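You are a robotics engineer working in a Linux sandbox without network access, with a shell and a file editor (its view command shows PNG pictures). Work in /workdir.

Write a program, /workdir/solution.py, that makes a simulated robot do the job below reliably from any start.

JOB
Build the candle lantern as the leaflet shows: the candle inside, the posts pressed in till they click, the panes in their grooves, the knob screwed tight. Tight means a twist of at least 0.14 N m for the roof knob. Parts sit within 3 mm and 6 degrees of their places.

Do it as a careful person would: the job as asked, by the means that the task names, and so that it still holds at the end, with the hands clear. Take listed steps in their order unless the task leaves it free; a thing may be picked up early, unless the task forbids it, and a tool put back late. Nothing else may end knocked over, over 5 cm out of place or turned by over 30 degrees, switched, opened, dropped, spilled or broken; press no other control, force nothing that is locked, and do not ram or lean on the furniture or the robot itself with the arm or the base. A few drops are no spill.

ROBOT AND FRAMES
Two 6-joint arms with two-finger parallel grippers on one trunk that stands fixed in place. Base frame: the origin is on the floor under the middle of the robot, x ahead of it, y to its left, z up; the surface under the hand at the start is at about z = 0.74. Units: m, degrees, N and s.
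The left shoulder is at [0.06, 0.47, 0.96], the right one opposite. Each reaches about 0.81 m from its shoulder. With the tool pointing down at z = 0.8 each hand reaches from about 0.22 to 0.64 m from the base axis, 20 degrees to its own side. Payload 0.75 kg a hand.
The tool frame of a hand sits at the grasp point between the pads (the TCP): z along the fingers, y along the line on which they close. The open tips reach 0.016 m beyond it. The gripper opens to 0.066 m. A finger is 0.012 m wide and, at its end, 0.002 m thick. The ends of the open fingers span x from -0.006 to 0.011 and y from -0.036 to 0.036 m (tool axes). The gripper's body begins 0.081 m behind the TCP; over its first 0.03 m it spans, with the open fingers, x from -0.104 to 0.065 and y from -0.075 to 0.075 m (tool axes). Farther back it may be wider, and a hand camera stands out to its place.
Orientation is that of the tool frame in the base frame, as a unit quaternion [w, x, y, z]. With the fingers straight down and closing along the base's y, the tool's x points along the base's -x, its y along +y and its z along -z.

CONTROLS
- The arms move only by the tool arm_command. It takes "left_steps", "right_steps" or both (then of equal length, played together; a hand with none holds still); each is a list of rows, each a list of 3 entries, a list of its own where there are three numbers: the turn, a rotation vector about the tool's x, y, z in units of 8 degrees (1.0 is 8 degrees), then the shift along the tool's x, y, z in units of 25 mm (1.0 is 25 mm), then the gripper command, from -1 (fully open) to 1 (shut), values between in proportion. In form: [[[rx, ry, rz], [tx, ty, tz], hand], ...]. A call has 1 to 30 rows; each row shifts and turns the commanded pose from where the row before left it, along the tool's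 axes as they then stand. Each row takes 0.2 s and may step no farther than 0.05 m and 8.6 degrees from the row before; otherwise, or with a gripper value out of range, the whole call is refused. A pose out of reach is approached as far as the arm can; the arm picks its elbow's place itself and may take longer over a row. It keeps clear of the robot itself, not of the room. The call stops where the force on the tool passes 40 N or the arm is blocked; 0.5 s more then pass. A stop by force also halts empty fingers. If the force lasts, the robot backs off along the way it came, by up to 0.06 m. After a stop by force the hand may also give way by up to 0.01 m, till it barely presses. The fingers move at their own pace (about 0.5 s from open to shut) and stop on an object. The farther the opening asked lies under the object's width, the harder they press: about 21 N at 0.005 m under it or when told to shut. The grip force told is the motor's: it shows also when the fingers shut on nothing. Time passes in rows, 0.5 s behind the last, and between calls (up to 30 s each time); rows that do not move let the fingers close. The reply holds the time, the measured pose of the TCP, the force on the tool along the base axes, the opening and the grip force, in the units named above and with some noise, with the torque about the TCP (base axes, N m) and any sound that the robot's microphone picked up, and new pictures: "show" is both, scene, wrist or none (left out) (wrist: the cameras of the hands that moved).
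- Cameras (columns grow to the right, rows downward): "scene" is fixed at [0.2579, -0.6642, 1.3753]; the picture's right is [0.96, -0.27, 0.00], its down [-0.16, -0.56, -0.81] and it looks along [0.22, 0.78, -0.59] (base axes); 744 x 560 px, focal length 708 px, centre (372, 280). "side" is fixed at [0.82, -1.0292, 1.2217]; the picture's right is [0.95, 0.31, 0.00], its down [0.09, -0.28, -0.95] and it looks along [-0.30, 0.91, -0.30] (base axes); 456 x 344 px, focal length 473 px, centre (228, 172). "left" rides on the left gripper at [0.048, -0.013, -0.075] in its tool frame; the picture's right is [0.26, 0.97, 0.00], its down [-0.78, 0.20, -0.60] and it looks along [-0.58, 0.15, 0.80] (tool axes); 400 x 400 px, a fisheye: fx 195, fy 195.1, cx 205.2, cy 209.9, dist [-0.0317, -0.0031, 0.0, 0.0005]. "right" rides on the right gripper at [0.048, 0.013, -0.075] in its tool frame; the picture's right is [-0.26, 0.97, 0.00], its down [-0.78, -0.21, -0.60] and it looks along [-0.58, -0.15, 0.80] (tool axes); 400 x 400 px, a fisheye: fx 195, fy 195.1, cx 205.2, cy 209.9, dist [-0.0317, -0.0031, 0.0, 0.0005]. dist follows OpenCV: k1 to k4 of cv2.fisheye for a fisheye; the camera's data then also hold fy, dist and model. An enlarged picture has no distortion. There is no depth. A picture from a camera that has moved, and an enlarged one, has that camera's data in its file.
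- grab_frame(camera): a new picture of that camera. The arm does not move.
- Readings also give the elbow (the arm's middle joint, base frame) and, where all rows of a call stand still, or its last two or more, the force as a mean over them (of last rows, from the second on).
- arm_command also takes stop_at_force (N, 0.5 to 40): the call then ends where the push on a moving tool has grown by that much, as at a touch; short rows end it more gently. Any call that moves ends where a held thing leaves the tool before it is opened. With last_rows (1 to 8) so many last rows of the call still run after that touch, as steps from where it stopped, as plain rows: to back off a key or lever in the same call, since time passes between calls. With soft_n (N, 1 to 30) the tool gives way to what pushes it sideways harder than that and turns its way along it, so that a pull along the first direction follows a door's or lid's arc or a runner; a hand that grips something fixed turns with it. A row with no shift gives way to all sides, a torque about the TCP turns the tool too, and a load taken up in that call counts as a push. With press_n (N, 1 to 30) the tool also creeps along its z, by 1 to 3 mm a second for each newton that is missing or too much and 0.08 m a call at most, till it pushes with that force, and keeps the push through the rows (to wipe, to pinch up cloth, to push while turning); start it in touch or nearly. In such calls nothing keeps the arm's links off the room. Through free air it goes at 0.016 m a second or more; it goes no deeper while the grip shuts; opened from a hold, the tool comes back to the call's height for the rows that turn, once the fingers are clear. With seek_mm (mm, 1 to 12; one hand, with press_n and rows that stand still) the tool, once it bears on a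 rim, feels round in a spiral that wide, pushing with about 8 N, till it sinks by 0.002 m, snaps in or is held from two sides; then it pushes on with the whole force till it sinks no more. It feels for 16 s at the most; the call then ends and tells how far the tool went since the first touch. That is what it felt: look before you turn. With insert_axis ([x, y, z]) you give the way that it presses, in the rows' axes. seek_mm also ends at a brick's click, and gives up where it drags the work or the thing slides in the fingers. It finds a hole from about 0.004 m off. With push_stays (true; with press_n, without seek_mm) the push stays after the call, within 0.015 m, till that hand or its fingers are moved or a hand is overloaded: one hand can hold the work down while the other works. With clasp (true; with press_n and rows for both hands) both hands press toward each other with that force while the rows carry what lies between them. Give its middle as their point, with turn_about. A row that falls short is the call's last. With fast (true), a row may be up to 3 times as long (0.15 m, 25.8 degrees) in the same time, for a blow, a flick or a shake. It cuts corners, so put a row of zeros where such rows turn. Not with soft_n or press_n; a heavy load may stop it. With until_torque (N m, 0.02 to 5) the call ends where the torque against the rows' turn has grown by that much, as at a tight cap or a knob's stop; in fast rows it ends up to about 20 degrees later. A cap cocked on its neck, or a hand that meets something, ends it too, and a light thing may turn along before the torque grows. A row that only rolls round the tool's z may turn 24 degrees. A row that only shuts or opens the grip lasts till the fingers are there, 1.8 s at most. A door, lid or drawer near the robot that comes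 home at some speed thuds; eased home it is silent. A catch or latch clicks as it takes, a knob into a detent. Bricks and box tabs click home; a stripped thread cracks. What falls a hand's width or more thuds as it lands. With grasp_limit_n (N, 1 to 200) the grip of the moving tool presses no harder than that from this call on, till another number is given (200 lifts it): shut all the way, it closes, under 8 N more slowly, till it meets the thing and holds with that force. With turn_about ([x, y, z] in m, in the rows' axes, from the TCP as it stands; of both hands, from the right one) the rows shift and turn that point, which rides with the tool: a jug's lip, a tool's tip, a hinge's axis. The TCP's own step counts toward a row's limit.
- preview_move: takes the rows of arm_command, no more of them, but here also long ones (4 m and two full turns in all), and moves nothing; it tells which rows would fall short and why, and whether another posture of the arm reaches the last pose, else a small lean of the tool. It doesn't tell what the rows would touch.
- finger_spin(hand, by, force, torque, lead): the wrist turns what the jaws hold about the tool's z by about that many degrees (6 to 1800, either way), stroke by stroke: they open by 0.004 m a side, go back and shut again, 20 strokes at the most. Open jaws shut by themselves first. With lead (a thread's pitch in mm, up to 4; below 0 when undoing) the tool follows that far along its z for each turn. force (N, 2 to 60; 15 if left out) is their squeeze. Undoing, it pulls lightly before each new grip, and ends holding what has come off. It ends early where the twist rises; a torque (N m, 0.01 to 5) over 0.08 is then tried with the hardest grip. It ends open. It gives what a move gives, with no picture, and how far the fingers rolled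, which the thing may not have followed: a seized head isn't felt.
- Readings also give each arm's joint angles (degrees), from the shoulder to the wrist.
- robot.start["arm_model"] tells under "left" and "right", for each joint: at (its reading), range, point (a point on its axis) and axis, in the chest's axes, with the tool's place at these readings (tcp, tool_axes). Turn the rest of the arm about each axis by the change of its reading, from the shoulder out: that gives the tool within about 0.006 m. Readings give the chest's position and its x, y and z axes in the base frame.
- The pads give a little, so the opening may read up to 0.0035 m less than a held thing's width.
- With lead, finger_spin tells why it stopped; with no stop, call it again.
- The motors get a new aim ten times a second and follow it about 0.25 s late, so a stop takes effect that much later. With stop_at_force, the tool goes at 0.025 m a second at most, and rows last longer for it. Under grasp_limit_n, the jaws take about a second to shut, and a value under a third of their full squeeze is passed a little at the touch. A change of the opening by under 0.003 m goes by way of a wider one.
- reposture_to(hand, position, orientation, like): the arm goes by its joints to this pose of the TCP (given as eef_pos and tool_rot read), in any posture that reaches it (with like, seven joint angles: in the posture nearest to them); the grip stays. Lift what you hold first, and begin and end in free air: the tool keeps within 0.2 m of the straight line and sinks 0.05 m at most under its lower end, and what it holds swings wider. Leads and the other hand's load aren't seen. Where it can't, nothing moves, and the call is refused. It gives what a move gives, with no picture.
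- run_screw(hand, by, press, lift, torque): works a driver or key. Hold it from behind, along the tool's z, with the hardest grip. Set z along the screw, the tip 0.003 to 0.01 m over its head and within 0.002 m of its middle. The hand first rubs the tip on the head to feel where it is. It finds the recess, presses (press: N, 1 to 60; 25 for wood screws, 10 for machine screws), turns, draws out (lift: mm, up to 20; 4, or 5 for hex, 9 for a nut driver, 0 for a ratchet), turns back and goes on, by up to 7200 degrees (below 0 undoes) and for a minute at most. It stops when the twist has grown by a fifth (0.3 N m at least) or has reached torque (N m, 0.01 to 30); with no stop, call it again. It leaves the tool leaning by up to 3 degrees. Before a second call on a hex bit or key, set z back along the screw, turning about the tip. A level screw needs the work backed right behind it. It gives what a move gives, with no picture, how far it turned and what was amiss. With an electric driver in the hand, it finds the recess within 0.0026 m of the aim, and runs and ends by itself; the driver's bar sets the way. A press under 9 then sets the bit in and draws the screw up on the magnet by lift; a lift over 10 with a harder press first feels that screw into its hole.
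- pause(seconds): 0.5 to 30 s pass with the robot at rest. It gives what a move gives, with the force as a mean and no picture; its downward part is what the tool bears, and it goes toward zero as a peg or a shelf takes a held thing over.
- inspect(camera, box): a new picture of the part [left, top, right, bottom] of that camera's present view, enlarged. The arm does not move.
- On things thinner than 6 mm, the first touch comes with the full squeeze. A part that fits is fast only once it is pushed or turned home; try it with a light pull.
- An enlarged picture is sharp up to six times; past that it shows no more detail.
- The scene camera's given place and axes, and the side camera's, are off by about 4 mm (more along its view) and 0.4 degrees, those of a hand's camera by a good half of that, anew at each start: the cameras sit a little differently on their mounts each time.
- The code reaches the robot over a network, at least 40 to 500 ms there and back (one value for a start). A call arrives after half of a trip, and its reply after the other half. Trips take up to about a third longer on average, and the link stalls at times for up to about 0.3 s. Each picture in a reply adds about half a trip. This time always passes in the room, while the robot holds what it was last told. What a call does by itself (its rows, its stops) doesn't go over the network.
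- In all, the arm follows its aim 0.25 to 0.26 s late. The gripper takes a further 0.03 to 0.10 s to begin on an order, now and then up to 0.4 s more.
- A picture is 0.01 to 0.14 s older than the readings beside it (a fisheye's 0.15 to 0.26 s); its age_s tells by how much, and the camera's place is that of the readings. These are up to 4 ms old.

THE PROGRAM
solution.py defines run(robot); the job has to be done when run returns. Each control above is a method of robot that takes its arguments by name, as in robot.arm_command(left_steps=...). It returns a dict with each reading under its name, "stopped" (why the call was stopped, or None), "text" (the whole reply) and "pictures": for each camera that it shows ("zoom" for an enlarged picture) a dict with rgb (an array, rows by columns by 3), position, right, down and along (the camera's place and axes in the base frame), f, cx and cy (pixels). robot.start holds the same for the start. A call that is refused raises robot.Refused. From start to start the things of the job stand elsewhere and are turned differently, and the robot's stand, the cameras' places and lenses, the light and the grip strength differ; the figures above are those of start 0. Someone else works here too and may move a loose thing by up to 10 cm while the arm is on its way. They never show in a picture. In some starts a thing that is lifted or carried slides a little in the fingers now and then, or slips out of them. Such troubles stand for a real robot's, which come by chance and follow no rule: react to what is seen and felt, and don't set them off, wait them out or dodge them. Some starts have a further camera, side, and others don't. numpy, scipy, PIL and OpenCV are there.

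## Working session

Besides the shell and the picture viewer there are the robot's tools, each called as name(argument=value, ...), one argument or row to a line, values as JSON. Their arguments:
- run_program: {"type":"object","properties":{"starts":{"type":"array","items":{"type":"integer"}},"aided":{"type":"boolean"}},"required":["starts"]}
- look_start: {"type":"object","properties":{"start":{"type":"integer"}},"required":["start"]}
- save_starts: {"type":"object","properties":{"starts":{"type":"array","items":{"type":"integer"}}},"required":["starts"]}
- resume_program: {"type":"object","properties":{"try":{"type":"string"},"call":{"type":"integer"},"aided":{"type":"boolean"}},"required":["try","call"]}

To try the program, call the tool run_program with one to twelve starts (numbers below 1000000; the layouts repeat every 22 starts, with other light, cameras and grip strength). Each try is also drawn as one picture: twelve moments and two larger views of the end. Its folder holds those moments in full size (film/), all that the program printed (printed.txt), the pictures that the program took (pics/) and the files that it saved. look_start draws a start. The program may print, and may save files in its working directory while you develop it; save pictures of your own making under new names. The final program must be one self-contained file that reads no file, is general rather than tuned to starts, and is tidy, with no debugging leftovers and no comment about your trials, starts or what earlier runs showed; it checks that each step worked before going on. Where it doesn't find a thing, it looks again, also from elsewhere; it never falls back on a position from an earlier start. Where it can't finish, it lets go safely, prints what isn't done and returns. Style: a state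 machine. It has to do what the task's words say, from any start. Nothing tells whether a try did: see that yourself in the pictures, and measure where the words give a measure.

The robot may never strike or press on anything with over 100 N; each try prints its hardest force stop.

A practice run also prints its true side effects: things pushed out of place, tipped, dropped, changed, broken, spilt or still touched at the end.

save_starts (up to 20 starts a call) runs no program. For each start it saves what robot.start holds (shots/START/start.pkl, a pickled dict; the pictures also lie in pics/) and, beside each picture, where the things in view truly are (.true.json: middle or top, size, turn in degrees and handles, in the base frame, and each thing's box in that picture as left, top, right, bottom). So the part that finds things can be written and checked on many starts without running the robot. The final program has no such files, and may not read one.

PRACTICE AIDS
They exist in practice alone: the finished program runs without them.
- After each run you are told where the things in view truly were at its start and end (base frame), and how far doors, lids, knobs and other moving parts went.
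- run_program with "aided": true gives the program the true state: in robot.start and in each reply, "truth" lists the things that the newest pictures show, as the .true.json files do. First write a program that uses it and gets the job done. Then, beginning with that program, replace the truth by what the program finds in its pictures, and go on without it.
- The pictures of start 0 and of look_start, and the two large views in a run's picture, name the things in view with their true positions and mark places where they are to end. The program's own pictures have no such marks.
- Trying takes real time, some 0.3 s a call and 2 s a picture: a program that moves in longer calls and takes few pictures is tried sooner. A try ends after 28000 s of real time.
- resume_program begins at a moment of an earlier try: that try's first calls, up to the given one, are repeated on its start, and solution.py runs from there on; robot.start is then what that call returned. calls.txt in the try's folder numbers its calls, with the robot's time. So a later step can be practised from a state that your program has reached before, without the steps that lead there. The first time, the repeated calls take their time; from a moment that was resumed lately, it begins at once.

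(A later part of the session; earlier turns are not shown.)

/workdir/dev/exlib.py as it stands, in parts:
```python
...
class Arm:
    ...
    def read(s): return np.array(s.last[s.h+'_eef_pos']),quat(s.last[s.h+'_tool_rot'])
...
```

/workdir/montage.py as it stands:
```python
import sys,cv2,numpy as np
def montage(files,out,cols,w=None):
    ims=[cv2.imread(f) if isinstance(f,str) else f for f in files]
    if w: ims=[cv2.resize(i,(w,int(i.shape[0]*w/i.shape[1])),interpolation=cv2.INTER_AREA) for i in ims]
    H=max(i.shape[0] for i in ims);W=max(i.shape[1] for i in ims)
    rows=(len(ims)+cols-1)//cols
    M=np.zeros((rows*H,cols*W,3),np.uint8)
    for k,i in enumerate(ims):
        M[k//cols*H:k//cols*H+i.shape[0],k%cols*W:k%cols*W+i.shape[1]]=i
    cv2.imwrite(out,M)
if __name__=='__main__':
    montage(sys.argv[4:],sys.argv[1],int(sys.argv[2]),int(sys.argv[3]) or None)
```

run_program(
  starts=[0],
)

```text
start 0: the program crashed; ended at 26 s after 27 calls; force stops 0; side effects: none; picture: runs/005_start0/film.png
truly, at the start (base frame, m): lantern base middle [0.436, 0.013, 0.752], turned -84.0 degrees; candle socket middle [0.302, -0.066, 0.748], turned 42.0 degrees; red pillar candle middle [0.311, 0.079, 0.771], turned 78.0 degrees; amber glass pane middle [0.499, 0.182, 0.796], turned -95.0 degrees; amber glass pane middle [0.542, 0.178, 0.796], turned -95.0 degrees; amber glass pane middle [0.582, 0.175, 0.796], turned -95.0 degrees; amber glass pane middle [0.619, 0.171, 0.796], turned -95.0 degrees; top frame middle [0.432, -0.177, 0.746], turned 41.0 degrees; lantern roof middle [0.618, -0.125, 0.772], turned -75.0 degrees; lantern post middle [0.307, 0.251, 0.809], turned -101.0 degrees; lantern post middle [0.296, 0.192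, 0.809], turned -101.0 degrees; lantern post middle [0.366, 0.24, 0.809], turned -101.0 degrees; lantern post middle [0.355, 0.181, 0.809], turned -101.0 degrees; roof knob middle [0.561, 0.072, 0.751], turned -149.0 degrees; post rack middle [0.331, 0.216, 0.75], turned -101.0 degrees; pane rack middle [0.56, 0.177, 0.752], turned -95.0 degrees
truly, at the end (base frame, m): lantern base middle [0.436, 0.013, 0.752], turned -84.0 degrees; candle socket middle [0.302, -0.066, 0.748], turned 42.0 degrees; red pillar candle middle [0.311, 0.079, 0.771], turned 78.0 degrees; amber glass pane middle [0.499, 0.182, 0.796], turned -95.0 degrees; amber glass pane middle [0.542, 0.178, 0.796], turned -95.0 degrees; amber glass pane middle [0.582, 0.175, 0.796], turned -95.0 degrees; amber glass pane middle [0.619, 0.171, 0.796], turned -95.0 degrees; top frame middle [0.432, -0.177, 0.746], turned 41.0 degrees; lantern roof middle [0.618, -0.125, 0.772], turned -75.0 degrees; lantern post middle [0.307, 0.251, 0.809], turned -101.0 degrees; lantern post middle [0.296, 0.192, 0.809], turned -101.0 degrees; lantern post middle [0.366, 0.24, 0.809], turned -101.0 degrees; lantern post middle [0.355, 0.181, 0.809], turned -101.0 degrees; roof knob middle [0.561, 0.072, 0.751], turned -149.0 degrees; post rack middle [0.331, 0.216, 0.75], turned -101.0 degrees; folded blue t-shirt middle [0.472, -0.39, 0.75], turned -91.0 degrees
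l t 9.7 cmd [0.366 0.24  0.93 ] err [1.6 1.3 2.1] [ 0.16 -0.38 -0.03] F [2.2, -1.7, 2.5] w 0.0333 0.1 q [42.0, -0.4, 0.0, 118.4, -14.7, 45.4, 39.7] None
l t 10.8 cmd [0.366 0.24  0.9  ] err [2.9 0.8 4.7] [ 0.12 -0.62  0.07] F [0.1, -0.2, 3.1] w 0.0333 0.1 q [42.0, 2.5, 0.0, 120.9, -16.6, 40.0, 42.2] None
l t 12.7 cmd [0.4  0.33 0.95] err [-2.2  1.3 -6.8] [ 0.84  0.6  -0.05] F [2.0, -1.5, -5.2] w 0.0333 0.1 q [25.2, -5.1, 0.0, 121.3, -7.3, 45.6, 18.2] None
r t 21.4 cmd [ 0.575 -0.155  0.8  ] err [-3.5  1.5  0.1] [0.37 0.81 0.02] F [-6.2, -3.9, 4.6] w 0.0663 0.1 q [30.3, 42.8, 0.0, 99.7, 168.4, 22.3, -171.0] None
r t 25.6 cmd [ 0.32 -0.06  0.8 ] err [252.1 -69.5  -5. ] [ 22.46 -24.14 -13.66] F [-4.6, -3.1, 6.1] w 0.0663 0.0 q [32.9, 43.6, 0.0, 90.1, 124.9, 2.7, -127.0] None
Traceback (most recent call last):
  File "solution.py", line 73, in run
    Rr.go([0.32,-0.06,0.80],toolR(50,15));zoom('right',[.302,-.066,.75],60)
                                          ~~~~^^^^^^^^^^^^^^^^^^^^^^^^^^^^^
  File "solution.py", line 59, in zoom
    robot.inspect(camera=cam,box=[int(u[0]-a),int(u[1]-size),int(u[0]+a),int(u[1]+size)])
    ~~~~~~~~~~~~~^^^^^^^^^^^^^^^^^^^^^^^^^^^^^^^^^^^^^^^^^^^^^^^^^^^^^^^^^^^^^^^^^^^^^^^^
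Refused: 441 is not a number from 0 to 400
```

```bash
cd /workdir; d=$(ls -d runs/* | tail -1); ls $d/pics/*zoom.png; z=($d/pics/*zoom.png); python3 montage.py tmp/a.png 3 0 ${z[@]:0:6};  python3 montage.py tmp/b.png 4 0 ${z[@]:6}
```

```text
runs/005_start0/pics/003_zoom.png
runs/005_start0/pics/004_zoom.png
runs/005_start0/pics/005_zoom.png
runs/005_start0/pics/006_zoom.png
runs/005_start0/pics/007_zoom.png
runs/005_start0/pics/008_zoom.png
runs/005_start0/pics/009_zoom.png
runs/005_start0/pics/010_zoom.png
runs/005_start0/pics/011_zoom.png
runs/005_start0/pics/012_zoom.png
runs/005_start0/pics/013_zoom.png
runs/005_start0/pics/018_zoom.png
runs/005_start0/pics/026_zoom.png
```

View /workdir/tmp/a.png

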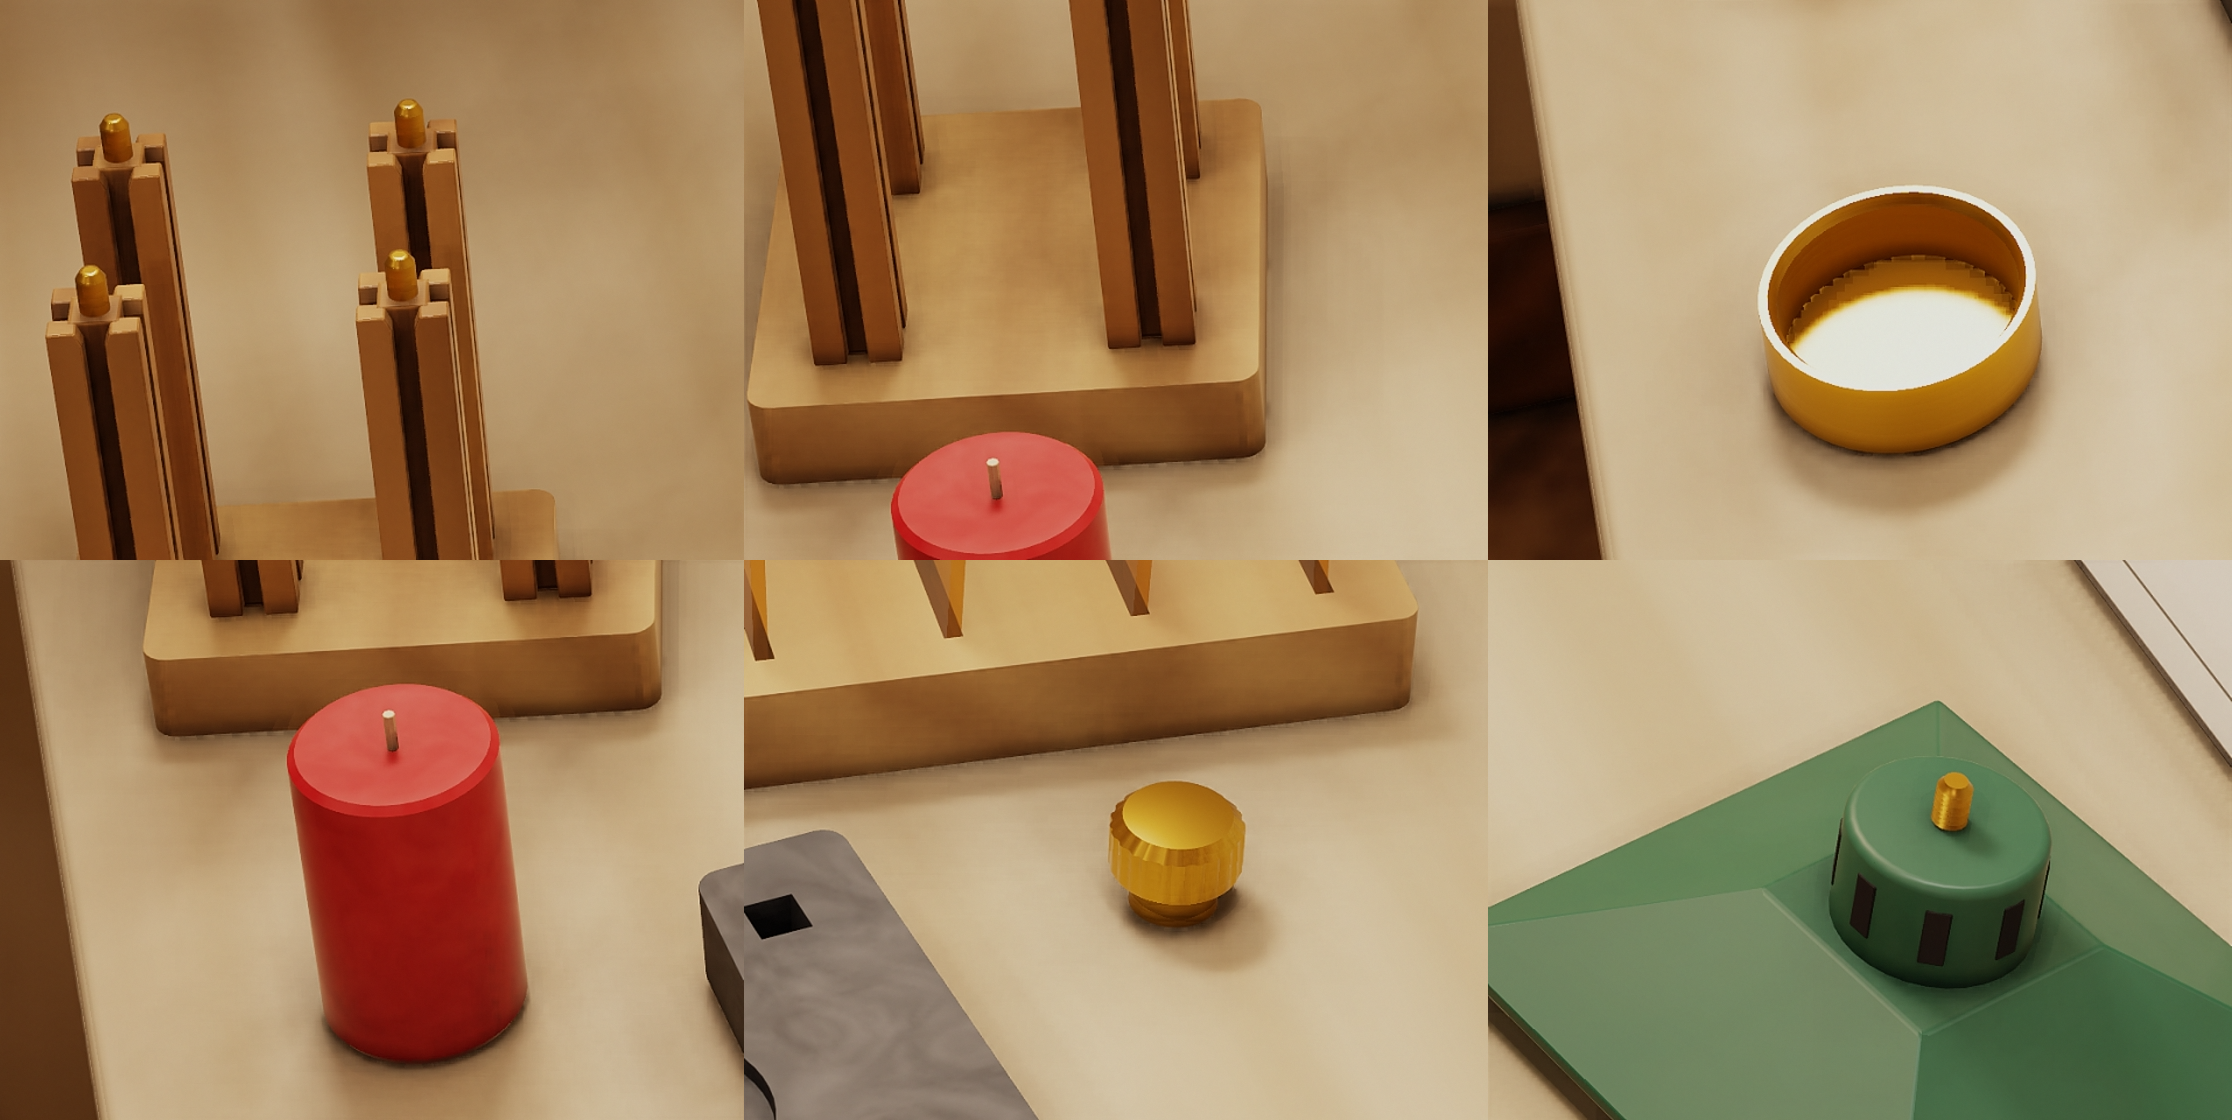

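View /workdir/tmp/b.png

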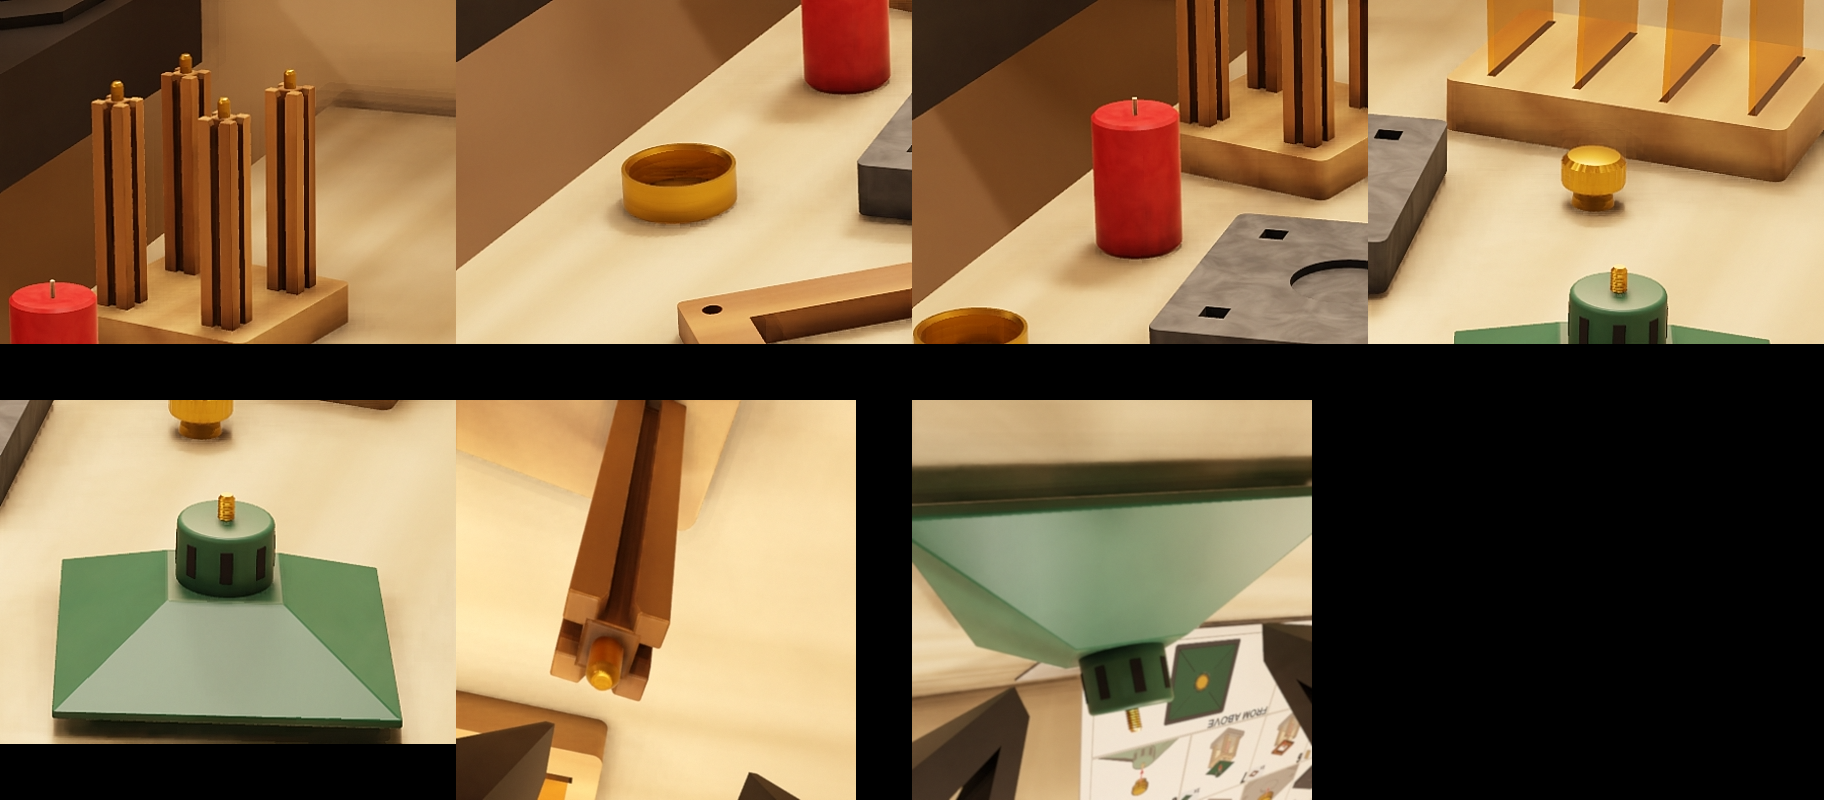

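```bash
cd /workdir; mkdir -p src; cat > src/10_geometry.py <<'E'
import math

import cv2
import numpy as np
from scipy.spatial import cKDTree
from scipy.spatial.transform import Rotation

MM = 0.001
DEG = math.pi / 180
UP = np.array([0.0, 0.0, 1.0])
TABLE = 0.74


# ---------------------------------------------------------------- geometry

def norm(v):
    return float(np.linalg.norm(v))


def unit(v):
    return np.asarray(v, float) / max(norm(v), 1e-12)


def wrap(angle, period=2 * math.pi):
    return (angle + period / 2) % period - period / 2


def turn(vector):
    return cv2.Rodrigues(np.array(vector, float))[0]


def turn_vector(R):
    return Rotation.from_matrix(R).as_rotvec()


def rot_x(a):
    c, s = math.cos(a), math.sin(a)
    return np.array([[1.0, 0, 0], [0, c, -s], [0, s, c]])


def rot_y(a):
    c, s = math.cos(a), math.sin(a)
    return np.array([[c, 0, s], [0, 1.0, 0], [-s, 0, c]])


def rot_z(a):
    c, s = math.cos(a), math.sin(a)
    return np.array([[c, -s, 0], [s, c, 0], [0, 0, 1.0]])


def pose(p=(0, 0, 0), R=None):
    T = np.eye(4)
    T[:3, 3] = p
    if R is not None:
        T[:3, :3] = R
    return T


def upright(x, y, z, yaw=0.0):
    return pose((x, y, z), rot_z(yaw))


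def inv(T):
    return pose(-T[:3, :3].T @ T[:3, 3], T[:3, :3].T)


def apply(T, points):
    return np.asarray(points) @ T[:3, :3].T + T[:3, 3]


def shifted(T, shift):
    return pose(T[:3, 3] + shift, T[:3, :3])


def lifted(T, height):
    return shifted(T, UP * height)


def nudged(T, step):
    """T shifted by step[:3] and turned by step[3:], both along its own axes."""
    return T @ pose(step[:3], turn(step[3:]))


def gap(A, B):
    """The step that nudges A into B."""
    D = inv(A) @ B
    return np.r_[D[:3, 3], turn_vector(D[:3, :3])]


def yaw_of(T):
    return math.atan2(T[1, 0] - T[0, 1], T[0, 0] + T[1, 1])


def lean_of(T):
    return math.acos(min(1.0, max(-1.0, T[2, 2])))


def apart(A, B):
    return norm(A[:2, 3] - B[:2, 3])
E
cat > src/20_shapes.py <<'E'


# ---------------------------------------------------------------- the parts' shapes

class Shape:
    """Edges, round flanks and convex solids of a part. Given in mm, kept in m; z is up from its seat."""

    def __init__(self, spacing=3.0):
        self.spacing = spacing
        self.points = np.zeros((0, 3))
        self.tangents = np.zeros((0, 3))
        self.weights = np.zeros(0)
        self.ids = np.zeros(0, int)
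        self.flanks = []
        self.solids = []

    def _edge(self, points, tangents, weight):
        self.ids = np.r_[self.ids, np.full(len(points), len(self.ids))]
        self.points = np.vstack([self.points, points * MM])
        self.tangents = np.vstack([self.tangents, tangents])
        self.weights = np.r_[self.weights, np.full(len(points), weight)]

    def line(self, a, b, weight=1.0, trim=1.0, spacing=None):
        a, b = np.array(a, float), np.array(b, float)
        length = norm(b - a)
        count = max(2, round((length - 2 * trim) / (spacing or self.spacing)) + 1)
        along = np.linspace(trim, length - trim, count)[:, None]
        self._edge(a + unit(b - a) * along, np.tile(unit(b - a), (count, 1)), weight)

    def rectangle(self, hx, hy, z, at=(0, 0), **how):
        corners = [(at[0] + sx * hx, at[1] + sy * hy, z) for sx, sy in CORNERS]
        for k in range(4):
            self.line(corners[k - 1], corners[k], **how)

    def circle(self, radius, z, at=(0, 0), weight=1.0):
        count = max(12, round(2 * math.pi * radius / self.spacing))
        a = np.arange(count) * 2 * math.pi / count
        self._edge(np.c_[at[0] + radius * np.cos(a), at[1] + radius * np.sin(a), np.full(count, z)],
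                   np.c_[-np.sin(a), np.cos(a), np.zeros(count)], weight)

    def flank(self, radius, low, high, at=(0, 0), weight=1.0):
        heights = np.linspace(low, high, max(3, round((high - low) / self.spacing) + 1))
        self.flanks.append((np.array(at) * MM, radius * MM, heights * MM, weight))

    def hull(self, corners):
        corners = np.array(corners, float) * MM
        self.solids.append((np.unique(ConvexHull(corners).equations.round(7), axis=0), corners))

    def block(self, hx, hy, low, high, at=(0, 0)):
        self.hull([(at[0] + sx * hx, at[1] + sy * hy, z) for sx, sy in CORNERS for z in (low, high)])

    def drum(self, radius, low, high):
        self.hull([(radius * math.cos(a), radius * math.sin(a), z)
                   for a in np.arange(12) * math.pi / 6 for z in (low, high)])

    def samples(self, eye):
        """Edge points with tangents, weights and edge numbers; round flanks as seen from eye."""
        parts = [(self.points, self.tangents, self.weights, self.ids)]
        for k, (at, radius, heights, weight) in enumerate(self.flanks):
            d = eye[:2] - at
            if norm(d) > 1.05 * radius:
                for side in (-1, 1):
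                    a = math.atan2(d[1], d[0]) + side * math.acos(radius / norm(d))
                    xy = at + radius * np.array([math.cos(a), math.sin(a)])
                    n = len(heights)
                    parts.append((np.c_[np.tile(xy, (n, 1)), heights], np.tile(UP, (n, 1)),
                                  np.full(n, weight), np.full(n, -4 * k - side - 2)))
        return [np.concatenate(column) for column in zip(*parts)]

    def hides(self, points, eye):
        """Which points lie behind one of the solids, seen from eye."""
        hidden = np.zeros(len(points), bool)
        rays = eye - points
        for planes, _ in self.solids:
            depth = points @ planes[:, :3].T + planes[:, 3] + 0.15 * MM
            rate = rays @ planes[:, :3].T
            rate[np.abs(rate) < 1e-12] = 1e-12
            t = -depth / rate
            enter = np.where(rate < 0, t, 0).max(axis=1)
            leave = np.where(rate > 0, t, 1).min(axis=1)
            hidden |= np.maximum(enter, 0) < np.minimum(leave, 1)
        return hidden


CORNERS = ((1, 1), (-1, 1), (-1, -1), (1, -1))
POST_SPAN = 44.4
BASE_TOP = 24.0
RECESS_DEPTH = 4.0
SOCKET_FLOOR = 2.0
POST_TOP = 102.0
TENON = 12.0
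FRAME_TOP = 12.0
SPIGOT = 7.0
CHIMNEY_TOP = 54.0
STUD_TOP = 64.0
KNOB_TOP = 23.0
RACK_SPAN = 30.0
RACK_TOP = 20.0
SLOTS = (-60.0, -20.0, 20.0, 60.0)
SLOT_FLOOR = 6.0


def base_shape():
    s = Shape(4.0)
    s.rectangle(66, 66, BASE_TOP, trim=7)
    s.rectangle(66, 66, 0, trim=7, weight=0.4)
    s.circle(24, BASE_TOP)
    for sx, sy in CORNERS:
        s.rectangle(5.4, 5.4, BASE_TOP, (sx * POST_SPAN, sy * POST_SPAN), trim=2, spacing=2)
    s.block(66, 62, 0, BASE_TOP)
    s.block(62, 66, 0, BASE_TOP)
    return s


def socket_shape():
    s = Shape(2.5)
    s.circle(23, 16)
    s.circle(21.4, 16, weight=0.5)
    s.circle(23, 0.3, weight=0.7)
    s.flank(23, 2, 14)
    s.drum(23.3, 0, 15.6)
    return s


def candle_shape():
    s = Shape(2.5)
    s.circle(18, 54, weight=0.7)
    s.circle(19.5, 52.5, weight=0.5)
    s.circle(19.5, 1.5, weight=0.7)
    s.flank(19.5, 4, 50)
    s.drum(19.7, 0, 52.5)
    return s


def post_shape():
    s = Shape(4.0)
    for sx, sy in CORNERS:
        s.line((9 * sx, 9 * sy, 0), (9 * sx, 9 * sy, POST_TOP), trim=3)
        s.block(3.4, 3.4, 0, POST_TOP, (5.6 * sx, 5.6 * sy))
        for a, b in ((9, 2.2), (2.2, 9)):
            s.line((a * sx, b * sy, 0), (a * sx, b * sy, POST_TOP - 8), trim=3)
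        for z, inner in ((0, 2.2), (POST_TOP, 3.4)):
            s.line((9 * sx, inner * sy, z), (9 * sx, 9 * sy, z), spacing=1.5)
            s.line((inner * sx, 9 * sy, z), (9 * sx, 9 * sy, z), spacing=1.5)
    s.block(5, 5, 0, POST_TOP)
    s.flank(2.75, POST_TOP + 1.5, POST_TOP + 6.5)
    return s


def pane_shape():
    """The pane stands along x; y is through the glass."""
    s = Shape(4.0)
    for sy in (-1.5, 1.5):
        corners = [(38.5, sy, 0), (38.5, sy, 100), (-38.5, sy, 100), (-38.5, sy, 0)]
        for k in range(4):
            s.line(corners[k - 1], corners[k], trim=3)
    s.block(38.5, 1.5, 0, 100)
    return s


def frame_shape():
    s = Shape(3.5)
    for z, weight in ((FRAME_TOP, 1.0), (0, 0.5)):
        s.rectangle(55, 55, z, trim=6, weight=weight)
        s.rectangle(33.2, 33.2, z, trim=2, weight=weight)
    for sx, sy in CORNERS:
        s.circle(3.7, FRAME_TOP, (sx * POST_SPAN, sy * POST_SPAN))
    for side in (-44.1, 44.1):
        s.block(10.9, 52, 0, FRAME_TOP, (side, 0))
        s.block(52, 10.9, 0, FRAME_TOP, (0, side))
    return s


def roof_shape():
    s = Shape(3.5)
    eaves, ridge = SPIGOT + 3, 34.0
    s.rectangle(58, 58, eaves, trim=3)
    s.rectangle(58, 58, SPIGOT, trim=3, weight=0.5)
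    s.rectangle(19, 19, ridge, trim=3, weight=0.4)
    for sx, sy in CORNERS:
        s.line((58 * sx, 58 * sy, eaves), (19 * sx, 19 * sy, ridge), trim=4, weight=0.6)
    s.circle(16.5, CHIMNEY_TOP - 0.6, weight=0.4)
    s.flank(17, ridge + 2, CHIMNEY_TOP - 3, weight=0.6)
    s.flank(3, CHIMNEY_TOP + 1.5, STUD_TOP - 2)
    s.circle(2.4, STUD_TOP - 0.3, weight=0.4)
    s.hull([(h * sx, h * sy, z) for sx, sy in CORNERS for h, z in ((58, SPIGOT), (58, eaves), (19, ridge))])
    s.drum(17, ridge, CHIMNEY_TOP - 1)
    return s


def knob_shape():
    s = Shape(2.0)
    s.circle(13.3, 19)
    s.circle(10.7, 22.3, weight=0.5)
    s.circle(13.3, 10)
    s.circle(9, 0.3, weight=0.4)
    s.flank(13.3, 11, 18)
    s.drum(13.5, 10, 19)
    s.drum(9, 0, 10)
    return s


def post_rack_shape():
    s = Shape(4.0)
    s.rectangle(52, 52, RACK_TOP, trim=7)
    s.rectangle(52, 52, 0, trim=7, weight=0.5)
    s.block(52, 48, 0, RACK_TOP)
    s.block(48, 52, 0, RACK_TOP)
    return s


def pane_rack_shape():
    """The slots run along x."""
    s = Shape(4.0)
    s.rectangle(52, 78, 24, trim=7)
    s.rectangle(52, 78, 0, trim=7, weight=0.5)
    for y in SLOTS:
        for side in (-2, 2):
            s.line((-40, y + side, 24), (40, y + side, 24), trim=3, weight=0.6, spacing=6)
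    s.block(52, 74, 0, 24)
    s.block(48, 78, 0, 24)
    return s


SHAPES = {"base": base_shape(), "socket": socket_shape(), "candle": candle_shape(), "post": post_shape(),
          "pane": pane_shape(), "frame": frame_shape(), "roof": roof_shape(), "knob": knob_shape(),
          "post rack": post_rack_shape(), "pane rack": pane_rack_shape()}
E
sed -i 's/from scipy.spatial import cKDTree/from scipy.spatial import ConvexHull, cKDTree/' src/10_geometry.py
cat > src/30_vision.py <<'E'


# ---------------------------------------------------------------- pictures and edge fitting

class View:
    """A picture with its lens; T is the camera's pose (x right, y down, z along the view)."""

    def __init__(self, data):
        self.rgb = np.ascontiguousarray(data["rgb"])
        self.height, self.width = self.rgb.shape[:2]
        self.f = np.array([data["f"], data.get("fy", data["f"])])
        self.centre = np.array([data["cx"], data["cy"]]) - 0.5
        self.dist = data.get("dist") if data.get("model") == "fisheye" else None
        axes = np.array([data["right"], data["down"], data["along"]], float).T
        self.T = pose(data["position"], Rotation.from_matrix(axes).as_matrix())
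        self.tone = cv2.GaussianBlur(np.sqrt(self.rgb.astype(np.float32) + 12) * 16, (0, 0), 0.7)
        self.blockers = []
        self._slopes = {}

    def _bent(self, theta):
        k, t2 = self.dist, theta * theta
        return theta * (1 + t2 * (k[0] + t2 * (k[1] + t2 * (k[2] + t2 * k[3]))))

    def pixels(self, local):
        """Pixels of points given in the camera's frame."""
        if self.dist is None:
            return local[..., :2] / np.maximum(local[..., 2:], 1e-4) * self.f + self.centre
        r = np.maximum(np.hypot(local[..., :1], local[..., 1:2]), 1e-9)
        return local[..., :2] / r * self._bent(np.arctan2(r, local[..., 2:])) * self.f + self.centre

    def project(self, points):
        return self.pixels(apply(inv(self.T), points))

    def rays(self, pixels):
        xy = (np.asarray(pixels, float) - self.centre) / self.f
        z = np.ones_like(xy[..., :1])
        if self.dist is not None:
            r = np.maximum(np.linalg.norm(xy, axis=-1, keepdims=True), 1e-9)
            theta = r.copy()
            for _ in range(6):
                theta += r - self._bent(theta)
            xy, z = xy / r * np.sin(theta), np.cos(theta)
        return np.concatenate([xy, z], axis=-1) @ self.T[:3, :3].T

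    def on_level(self, pixels, z):
        rays = self.rays(pixels)
        return self.T[:3, 3] + rays * (z - self.T[2, 3]) / np.minimum(rays[..., 2:], -1e-3)

    def shows(self, pixels, margin=4):
        ok = ((pixels > margin) & (pixels < (self.width - 1 - margin, self.height - 1 - margin))).all(axis=-1)
        if self.dist is not None:
            ok &= np.linalg.norm(pixels - self.centre, axis=-1) < 0.49 * self.width
        return ok

    def slopes(self, blur):
        """The colour gradient's structure tensor (xx, xy, yy) at that blur."""
        if blur not in self._slopes:
            smooth = cv2.GaussianBlur(self.tone, (0, 0), blur)
            gx, gy = (cv2.Sobel(smooth, cv2.CV_32F, *d) * (0.125 * math.hypot(blur, 1)) for d in ((1, 0), (0, 1)))
            self._slopes[blur] = np.dstack([(gx * gx).sum(2), (gx * gy).sum(2), (gy * gy).sum(2)])
        return self._slopes[blur]


class Outline:
    """The edge points of some bodies that a view shows, in the frame of the group that they form."""

    def __init__(self, view, group, T, others=()):
        eye = view.T[:3, 3]
        placed = [(shape, T @ local) for shape, local in group]
        columns = []
        for k, (shape, local) in enumerate(group):
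            points, tangents, weights, ids = shape.samples(apply(inv(T @ local), eye))
            columns.append((apply(local, points), tangents @ local[:3, :3].T, weights, ids + 10000 * k))
        self.view = view
        self.points, self.tangents, self.weights, self.ids = (np.concatenate(c) for c in zip(*columns))
        world = apply(T, self.points)
        keep = view.shows(view.project(world)) & (apply(inv(view.T), world)[:, 2] > 0.01)
        for shape, where in placed + list(others) + view.blockers:
            back = inv(where)
            keep[keep] = ~shape.hides(apply(back, world[keep]), apply(back, eye))
        self._keep(keep)
        self.lay(T)
        self._keep(self.stretch > 0.2 * view.f[0] / np.linalg.norm(apply(T, self.points) - eye, axis=1))
        self.lay(T)

    def _keep(self, keep):
        self.points, self.tangents, self.weights, self.ids = (
            a[keep] for a in (self.points, self.tangents, self.weights, self.ids))

    def __len__(self):
        return len(self.points)

    def at(self, T):
        return self.view.project(apply(T, self.points))

    def lay(self, T):
        self.pixels = self.at(T)
        along = self.view.project(apply(T, self.points + self.tangents * 1e-4)) - self.pixels
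        self.stretch = np.linalg.norm(along, axis=1) / 1e-4
        self.along = along / np.maximum(self.stretch, 1e-9)[:, None] / 1e-4
        self.normals = self.along[:, ::-1] * (1, -1)

    def crowding(self, limit=2.5):
        """True where another edge runs alongside within so many pixels, so that the two blur together."""
        pairs = cKDTree(self.pixels).query_pairs(10, output_type="ndarray")
        a, b = pairs.T
        close = ((self.ids[a] != self.ids[b]) & (np.abs((self.along[a] * self.along[b]).sum(1)) > 0.95)
                 & (np.abs(((self.pixels[a] - self.pixels[b]) * self.normals[a]).sum(1)) < limit))
        crowded = np.zeros(len(self), bool)
        crowded[a[close]] = crowded[b[close]] = True
        return crowded

    def scores(self, poses, blur):
        """How well the picture's edges match the outline at each of the poses, from 0 to 1."""
        if len(self) < 5:
            return np.zeros(len(poses))
        every = slice(None, None, 1 + len(self) // 260)
        local = inv(self.view.T) @ np.asarray(poses)
        pixels = self.view.pixels(self.points[every] @ local[:, :3, :3].transpose(0, 2, 1) + local[:, None, :3, 3])
        u = np.clip(np.rint(pixels[..., 0]).astype(int), 0, self.view.width - 1)
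        v = np.clip(np.rint(pixels[..., 1]).astype(int), 0, self.view.height - 1)
        s = self.view.slopes(blur)[v, u]
        nx, ny = self.normals[every].T
        across = np.maximum(s[..., 0] * nx * nx + 2 * s[..., 1] * nx * ny + s[..., 2] * ny * ny, 0)
        total = s[..., 0] + s[..., 2] + 1e-6
        size = np.sqrt(across)
        return (size / (size + 6) * (across / total) ** 3) @ self.weights[every] / self.weights[every].sum()

    def find_edges(self, reach, floor=2.0):
        """For each point, the offsets along its normal and the strengths of the clearest edges nearby."""
        steps = np.arange(-reach - 1.5, reach + 1.6, 0.5)
        line = self.pixels[:, None] + steps[:, None] * self.normals[:, None]
        profile = 0
        for side in (-1.5, 0, 1.5):
            grid = (line + side * self.along[:, None]).astype(np.float32)
            profile = profile + cv2.remap(self.view.tone, grid, None, cv2.INTER_CUBIC,
                                          borderMode=cv2.BORDER_REPLICATE) / 3
        slope = np.linalg.norm(profile[:, 2:] - profile[:, :-2], axis=2)
        before, here, after = slope[:, :-2], slope[:, 1:-1], slope[:, 2:]
        peak = (here >= before) & (here > after) & (here > floor)
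        offsets = steps[2:-2] + 0.25 * (after - before) / np.maximum(2 * here - before - after, 1e-6)
        strengths = np.where(peak, here, 0)
        best = np.argsort(-strengths, axis=1)[:, :4]
        return np.take_along_axis(offsets, best, 1), np.take_along_axis(strengths, best, 1)


class Fit:
    def __init__(self, T, support, count, information):
        self.T, self.support, self.count, self.information = T, support, count, information


def refine(views, group, T, spread, others=(), prior=None, reaches=(6, 4, 2.5, 2)):
    """Fits a rigid group's pose to the edges. spread: how far it may lie from prior, along its own axes."""
    prior = T if prior is None else prior
    stiffness = np.diag(1 / np.square(spread))
    information, support, count = np.zeros((6, 6)), 0.0, 0
    for reach in reaches:
        found = []
        for view in views:
            outline = Outline(view, group, T, others)
            if len(outline) >= 5:
                weights = outline.weights * np.where(outline.crowding(), 0.3, 1.0)
                found.append((outline, weights) + outline.find_edges(reach))
        if not found:
            break
        for width in (0.6 * reach, 0.45 * reach, 0.35 * reach):
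            probes = [nudged(T, step) for step in np.eye(6) * 1e-5]
            information, pull, hits, total, count = np.zeros((6, 6)), np.zeros(6), 0.0, 0.0, 0
            for outline, weights, offsets, strengths in found:
                now = outline.at(T)
                J = np.stack([((outline.at(P) - now) * outline.normals).sum(1) / 1e-5 for P in probes], axis=1)
                misses = offsets - ((now - outline.pixels) * outline.normals).sum(1)[:, None]
                likely = strengths / (strengths + 8) * np.exp(-0.5 * (misses / width) ** 2)
                share = likely / (likely.sum(1, keepdims=True) + 0.06) * weights[:, None] * EDGE_TRUST
                information += J.T @ (J * share.sum(1)[:, None])
                pull += J.T @ (share * misses).sum(1)
                hits += weights @ ((np.abs(misses) < 1.0) & (strengths > 0)).any(1)
                total += weights.sum()
                count += len(outline)
            support = hits / total
            T = nudged(T, np.linalg.solve(information + stiffness, pull + stiffness @ gap(T, prior)))
    return Fit(T, support, count, information)


EDGE_TRUST = 0.5
E
cat > dev/dv.py <<'E'
import glob,json,pickle,os,sys
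for _f in sorted(glob.glob('/workdir/src/[1-8]*.py')): exec(compile(open(_f).read(),_f,'exec'))
np.set_printoptions(precision=4,suppress=True,linewidth=200)
sys.path.insert(0,'/workdir')
from montage import montage
def load(p):
    p=p[:-4] if p.endswith('.png') else p
    d=json.load(open(p+'.json'));d['rgb']=cv2.imread(p+'.png')[:,:,::-1].copy();return View(d)
NAMES={'lantern base':'base','candle socket':'socket','red pillar candle':'candle','amber glass pane':'pane','top frame':'frame','lantern roof':'roof','lantern post':'post','roof knob':'knob','post rack':'post rack','pane rack':'pane rack'}
def truth_of(things):
    out={}
    for t in things:
        if t['name'] in NAMES:
            n=NAMES[t['name']];z=t['foot_top_z'][0]+(TENON*MM if n=='post' else 0)
            out.setdefault(n,[]).append(upright(t['centre'][0],t['centre'][1],z,t['yaw']*DEG))
    return out
def truth(s):
    L=[]
    for f in glob.glob(f'/workdir/shots/{s}/pics/*.true.json'):
        for t in json.load(open(f))['things']:
            if not any(t['name']==u['name'] and t['centre']==u['centre'] for u in L): L.append(t)
    return truth_of(L)
def G(n): return [(SHAPES[n],np.eye(4))]
def draw(view,items,scale=2,others=(),crop=False):
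    im=cv2.resize(view.rgb[:,:,::-1],None,fx=scale,fy=scale,interpolation=cv2.INTER_CUBIC);allp=[]
    for k,(g,T) in enumerate(items):
        o=Outline(view,g,T,list(others)+[(s,T2@l) for j,(g2,T2) in enumerate(items) if j!=k for s,l in g2])
        for p in o.pixels:
            q=(p+0.5)*scale-0.5;allp.append(q);cv2.circle(im,tuple(np.rint(q*16).astype(int)),16,[(255,255,0),(0,255,0),(255,0,255),(255,80,80)][k%4],-1,cv2.LINE_AA,4)
    if crop and allp:
        a=np.maximum(np.min(allp,0)-25,0).astype(int);b=(np.max(allp,0)+25).astype(int);im=im[a[1]:b[1],a[0]:b[0]]
    return im
def show(T): return f"[{T[0,3]*1000:.1f} {T[1,3]*1000:.1f} {T[2,3]*1000:.1f}] yaw {yaw_of(T)/DEG:.1f} lean {np.round(T[:2,2]/DEG,1)}"
def grid(view,g,T,r=0.02,st=0.001,blur=1.5,yaws=(0,)):
    a=np.arange(-r,r+1e-9,st);best=None
    for y in yaws:
        T0=T@pose(R=rot_z(y*DEG));P=np.array([shifted(T0,(x,yy,0)) for x in a for yy in a]);s=Outline(view,g,T0).scores(P,blur)
        if best is None or s.max()>best[0]: best=(s.max(),P[s.argmax()])
    return best[1]
E
cat > dev/m1.py <<'E'
exec(open('/workdir/dev/dv.py').read())
tr=truth(0);A='runs/002_start0/pics/';B='runs/005_start0/pics/'
FL=np.array([.01,.01,1e-5,1e-5,1e-5,.1])
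ims=[]
for n,f,k in [('socket',B+'005_zoom',0),('candle',B+'006_zoom',0),('knob',B+'007_zoom',0),('roof',A+'010_zoom',0),('socket',B+'010_zoom',0),('candle',B+'011_zoom',0),('knob',B+'012_zoom',0),('roof',B+'013_zoom',0)]:
    v=load(f);T=grid(v,G(n),tr[n][k],0.025,0.0007,2);r=refine([v],G(n),T,FL,reaches=(8,5,3,2));print(n,show(r.T),show(tr[n][k]),r.support)
    im=draw(v,[(G(n),r.T)],3,crop=True);s=520/max(im.shape[:2]);ims.append(cv2.resize(im,None,fx=s,fy=s,interpolation=cv2.INTER_AREA) if s<1 else im)
montage(ims,'tmp/a.png',4)
E
python3 dev/m1.py
```

```text
socket [306.7 -76.3 740.0] yaw 49.7 lean [-0.  0.] [302.0 -66.0 740.0] yaw 42.0 lean [0. 0.] 0.12955082742316784
candle [316.9 79.4 740.0] yaw 79.0 lean [-0.  0.] [311.0 79.0 740.0] yaw 78.0 lean [0. 0.] 0.4878892733564014
knob [569.8 63.8 740.0] yaw -147.9 lean [0. 0.] [561.0 72.0 740.0] yaw -149.0 lean [0. 0.] 0.5640703517587938
roof [627.3 -134.5 740.0] yaw -74.9 lean [-0. -0.] [618.0 -125.0 740.0] yaw -75.0 lean [0. 0.] 0.6247851495359229
socket [301.2 -71.4 740.0] yaw 46.7 lean [-0.  0.] [302.0 -66.0 740.0] yaw 42.0 lean [0. 0.] 0.9060856498873026
candle [301.4 92.9 740.0] yaw 78.0 lean [0. 0.] [311.0 79.0 740.0] yaw 78.0 lean [0. 0.] 0.6978622327790974
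knob [560.9 63.4 740.0] yaw -149.0 lean [-0.  0.] [561.0 72.0 740.0] yaw -149.0 lean [0. 0.] 0.7119437939110067
roof [616.8 -130.8 740.0] yaw -75.0 lean [-0.  0.] [618.0 -125.0 740.0] yaw -75.0 lean [0. 0.] 0.7680491551459294
```

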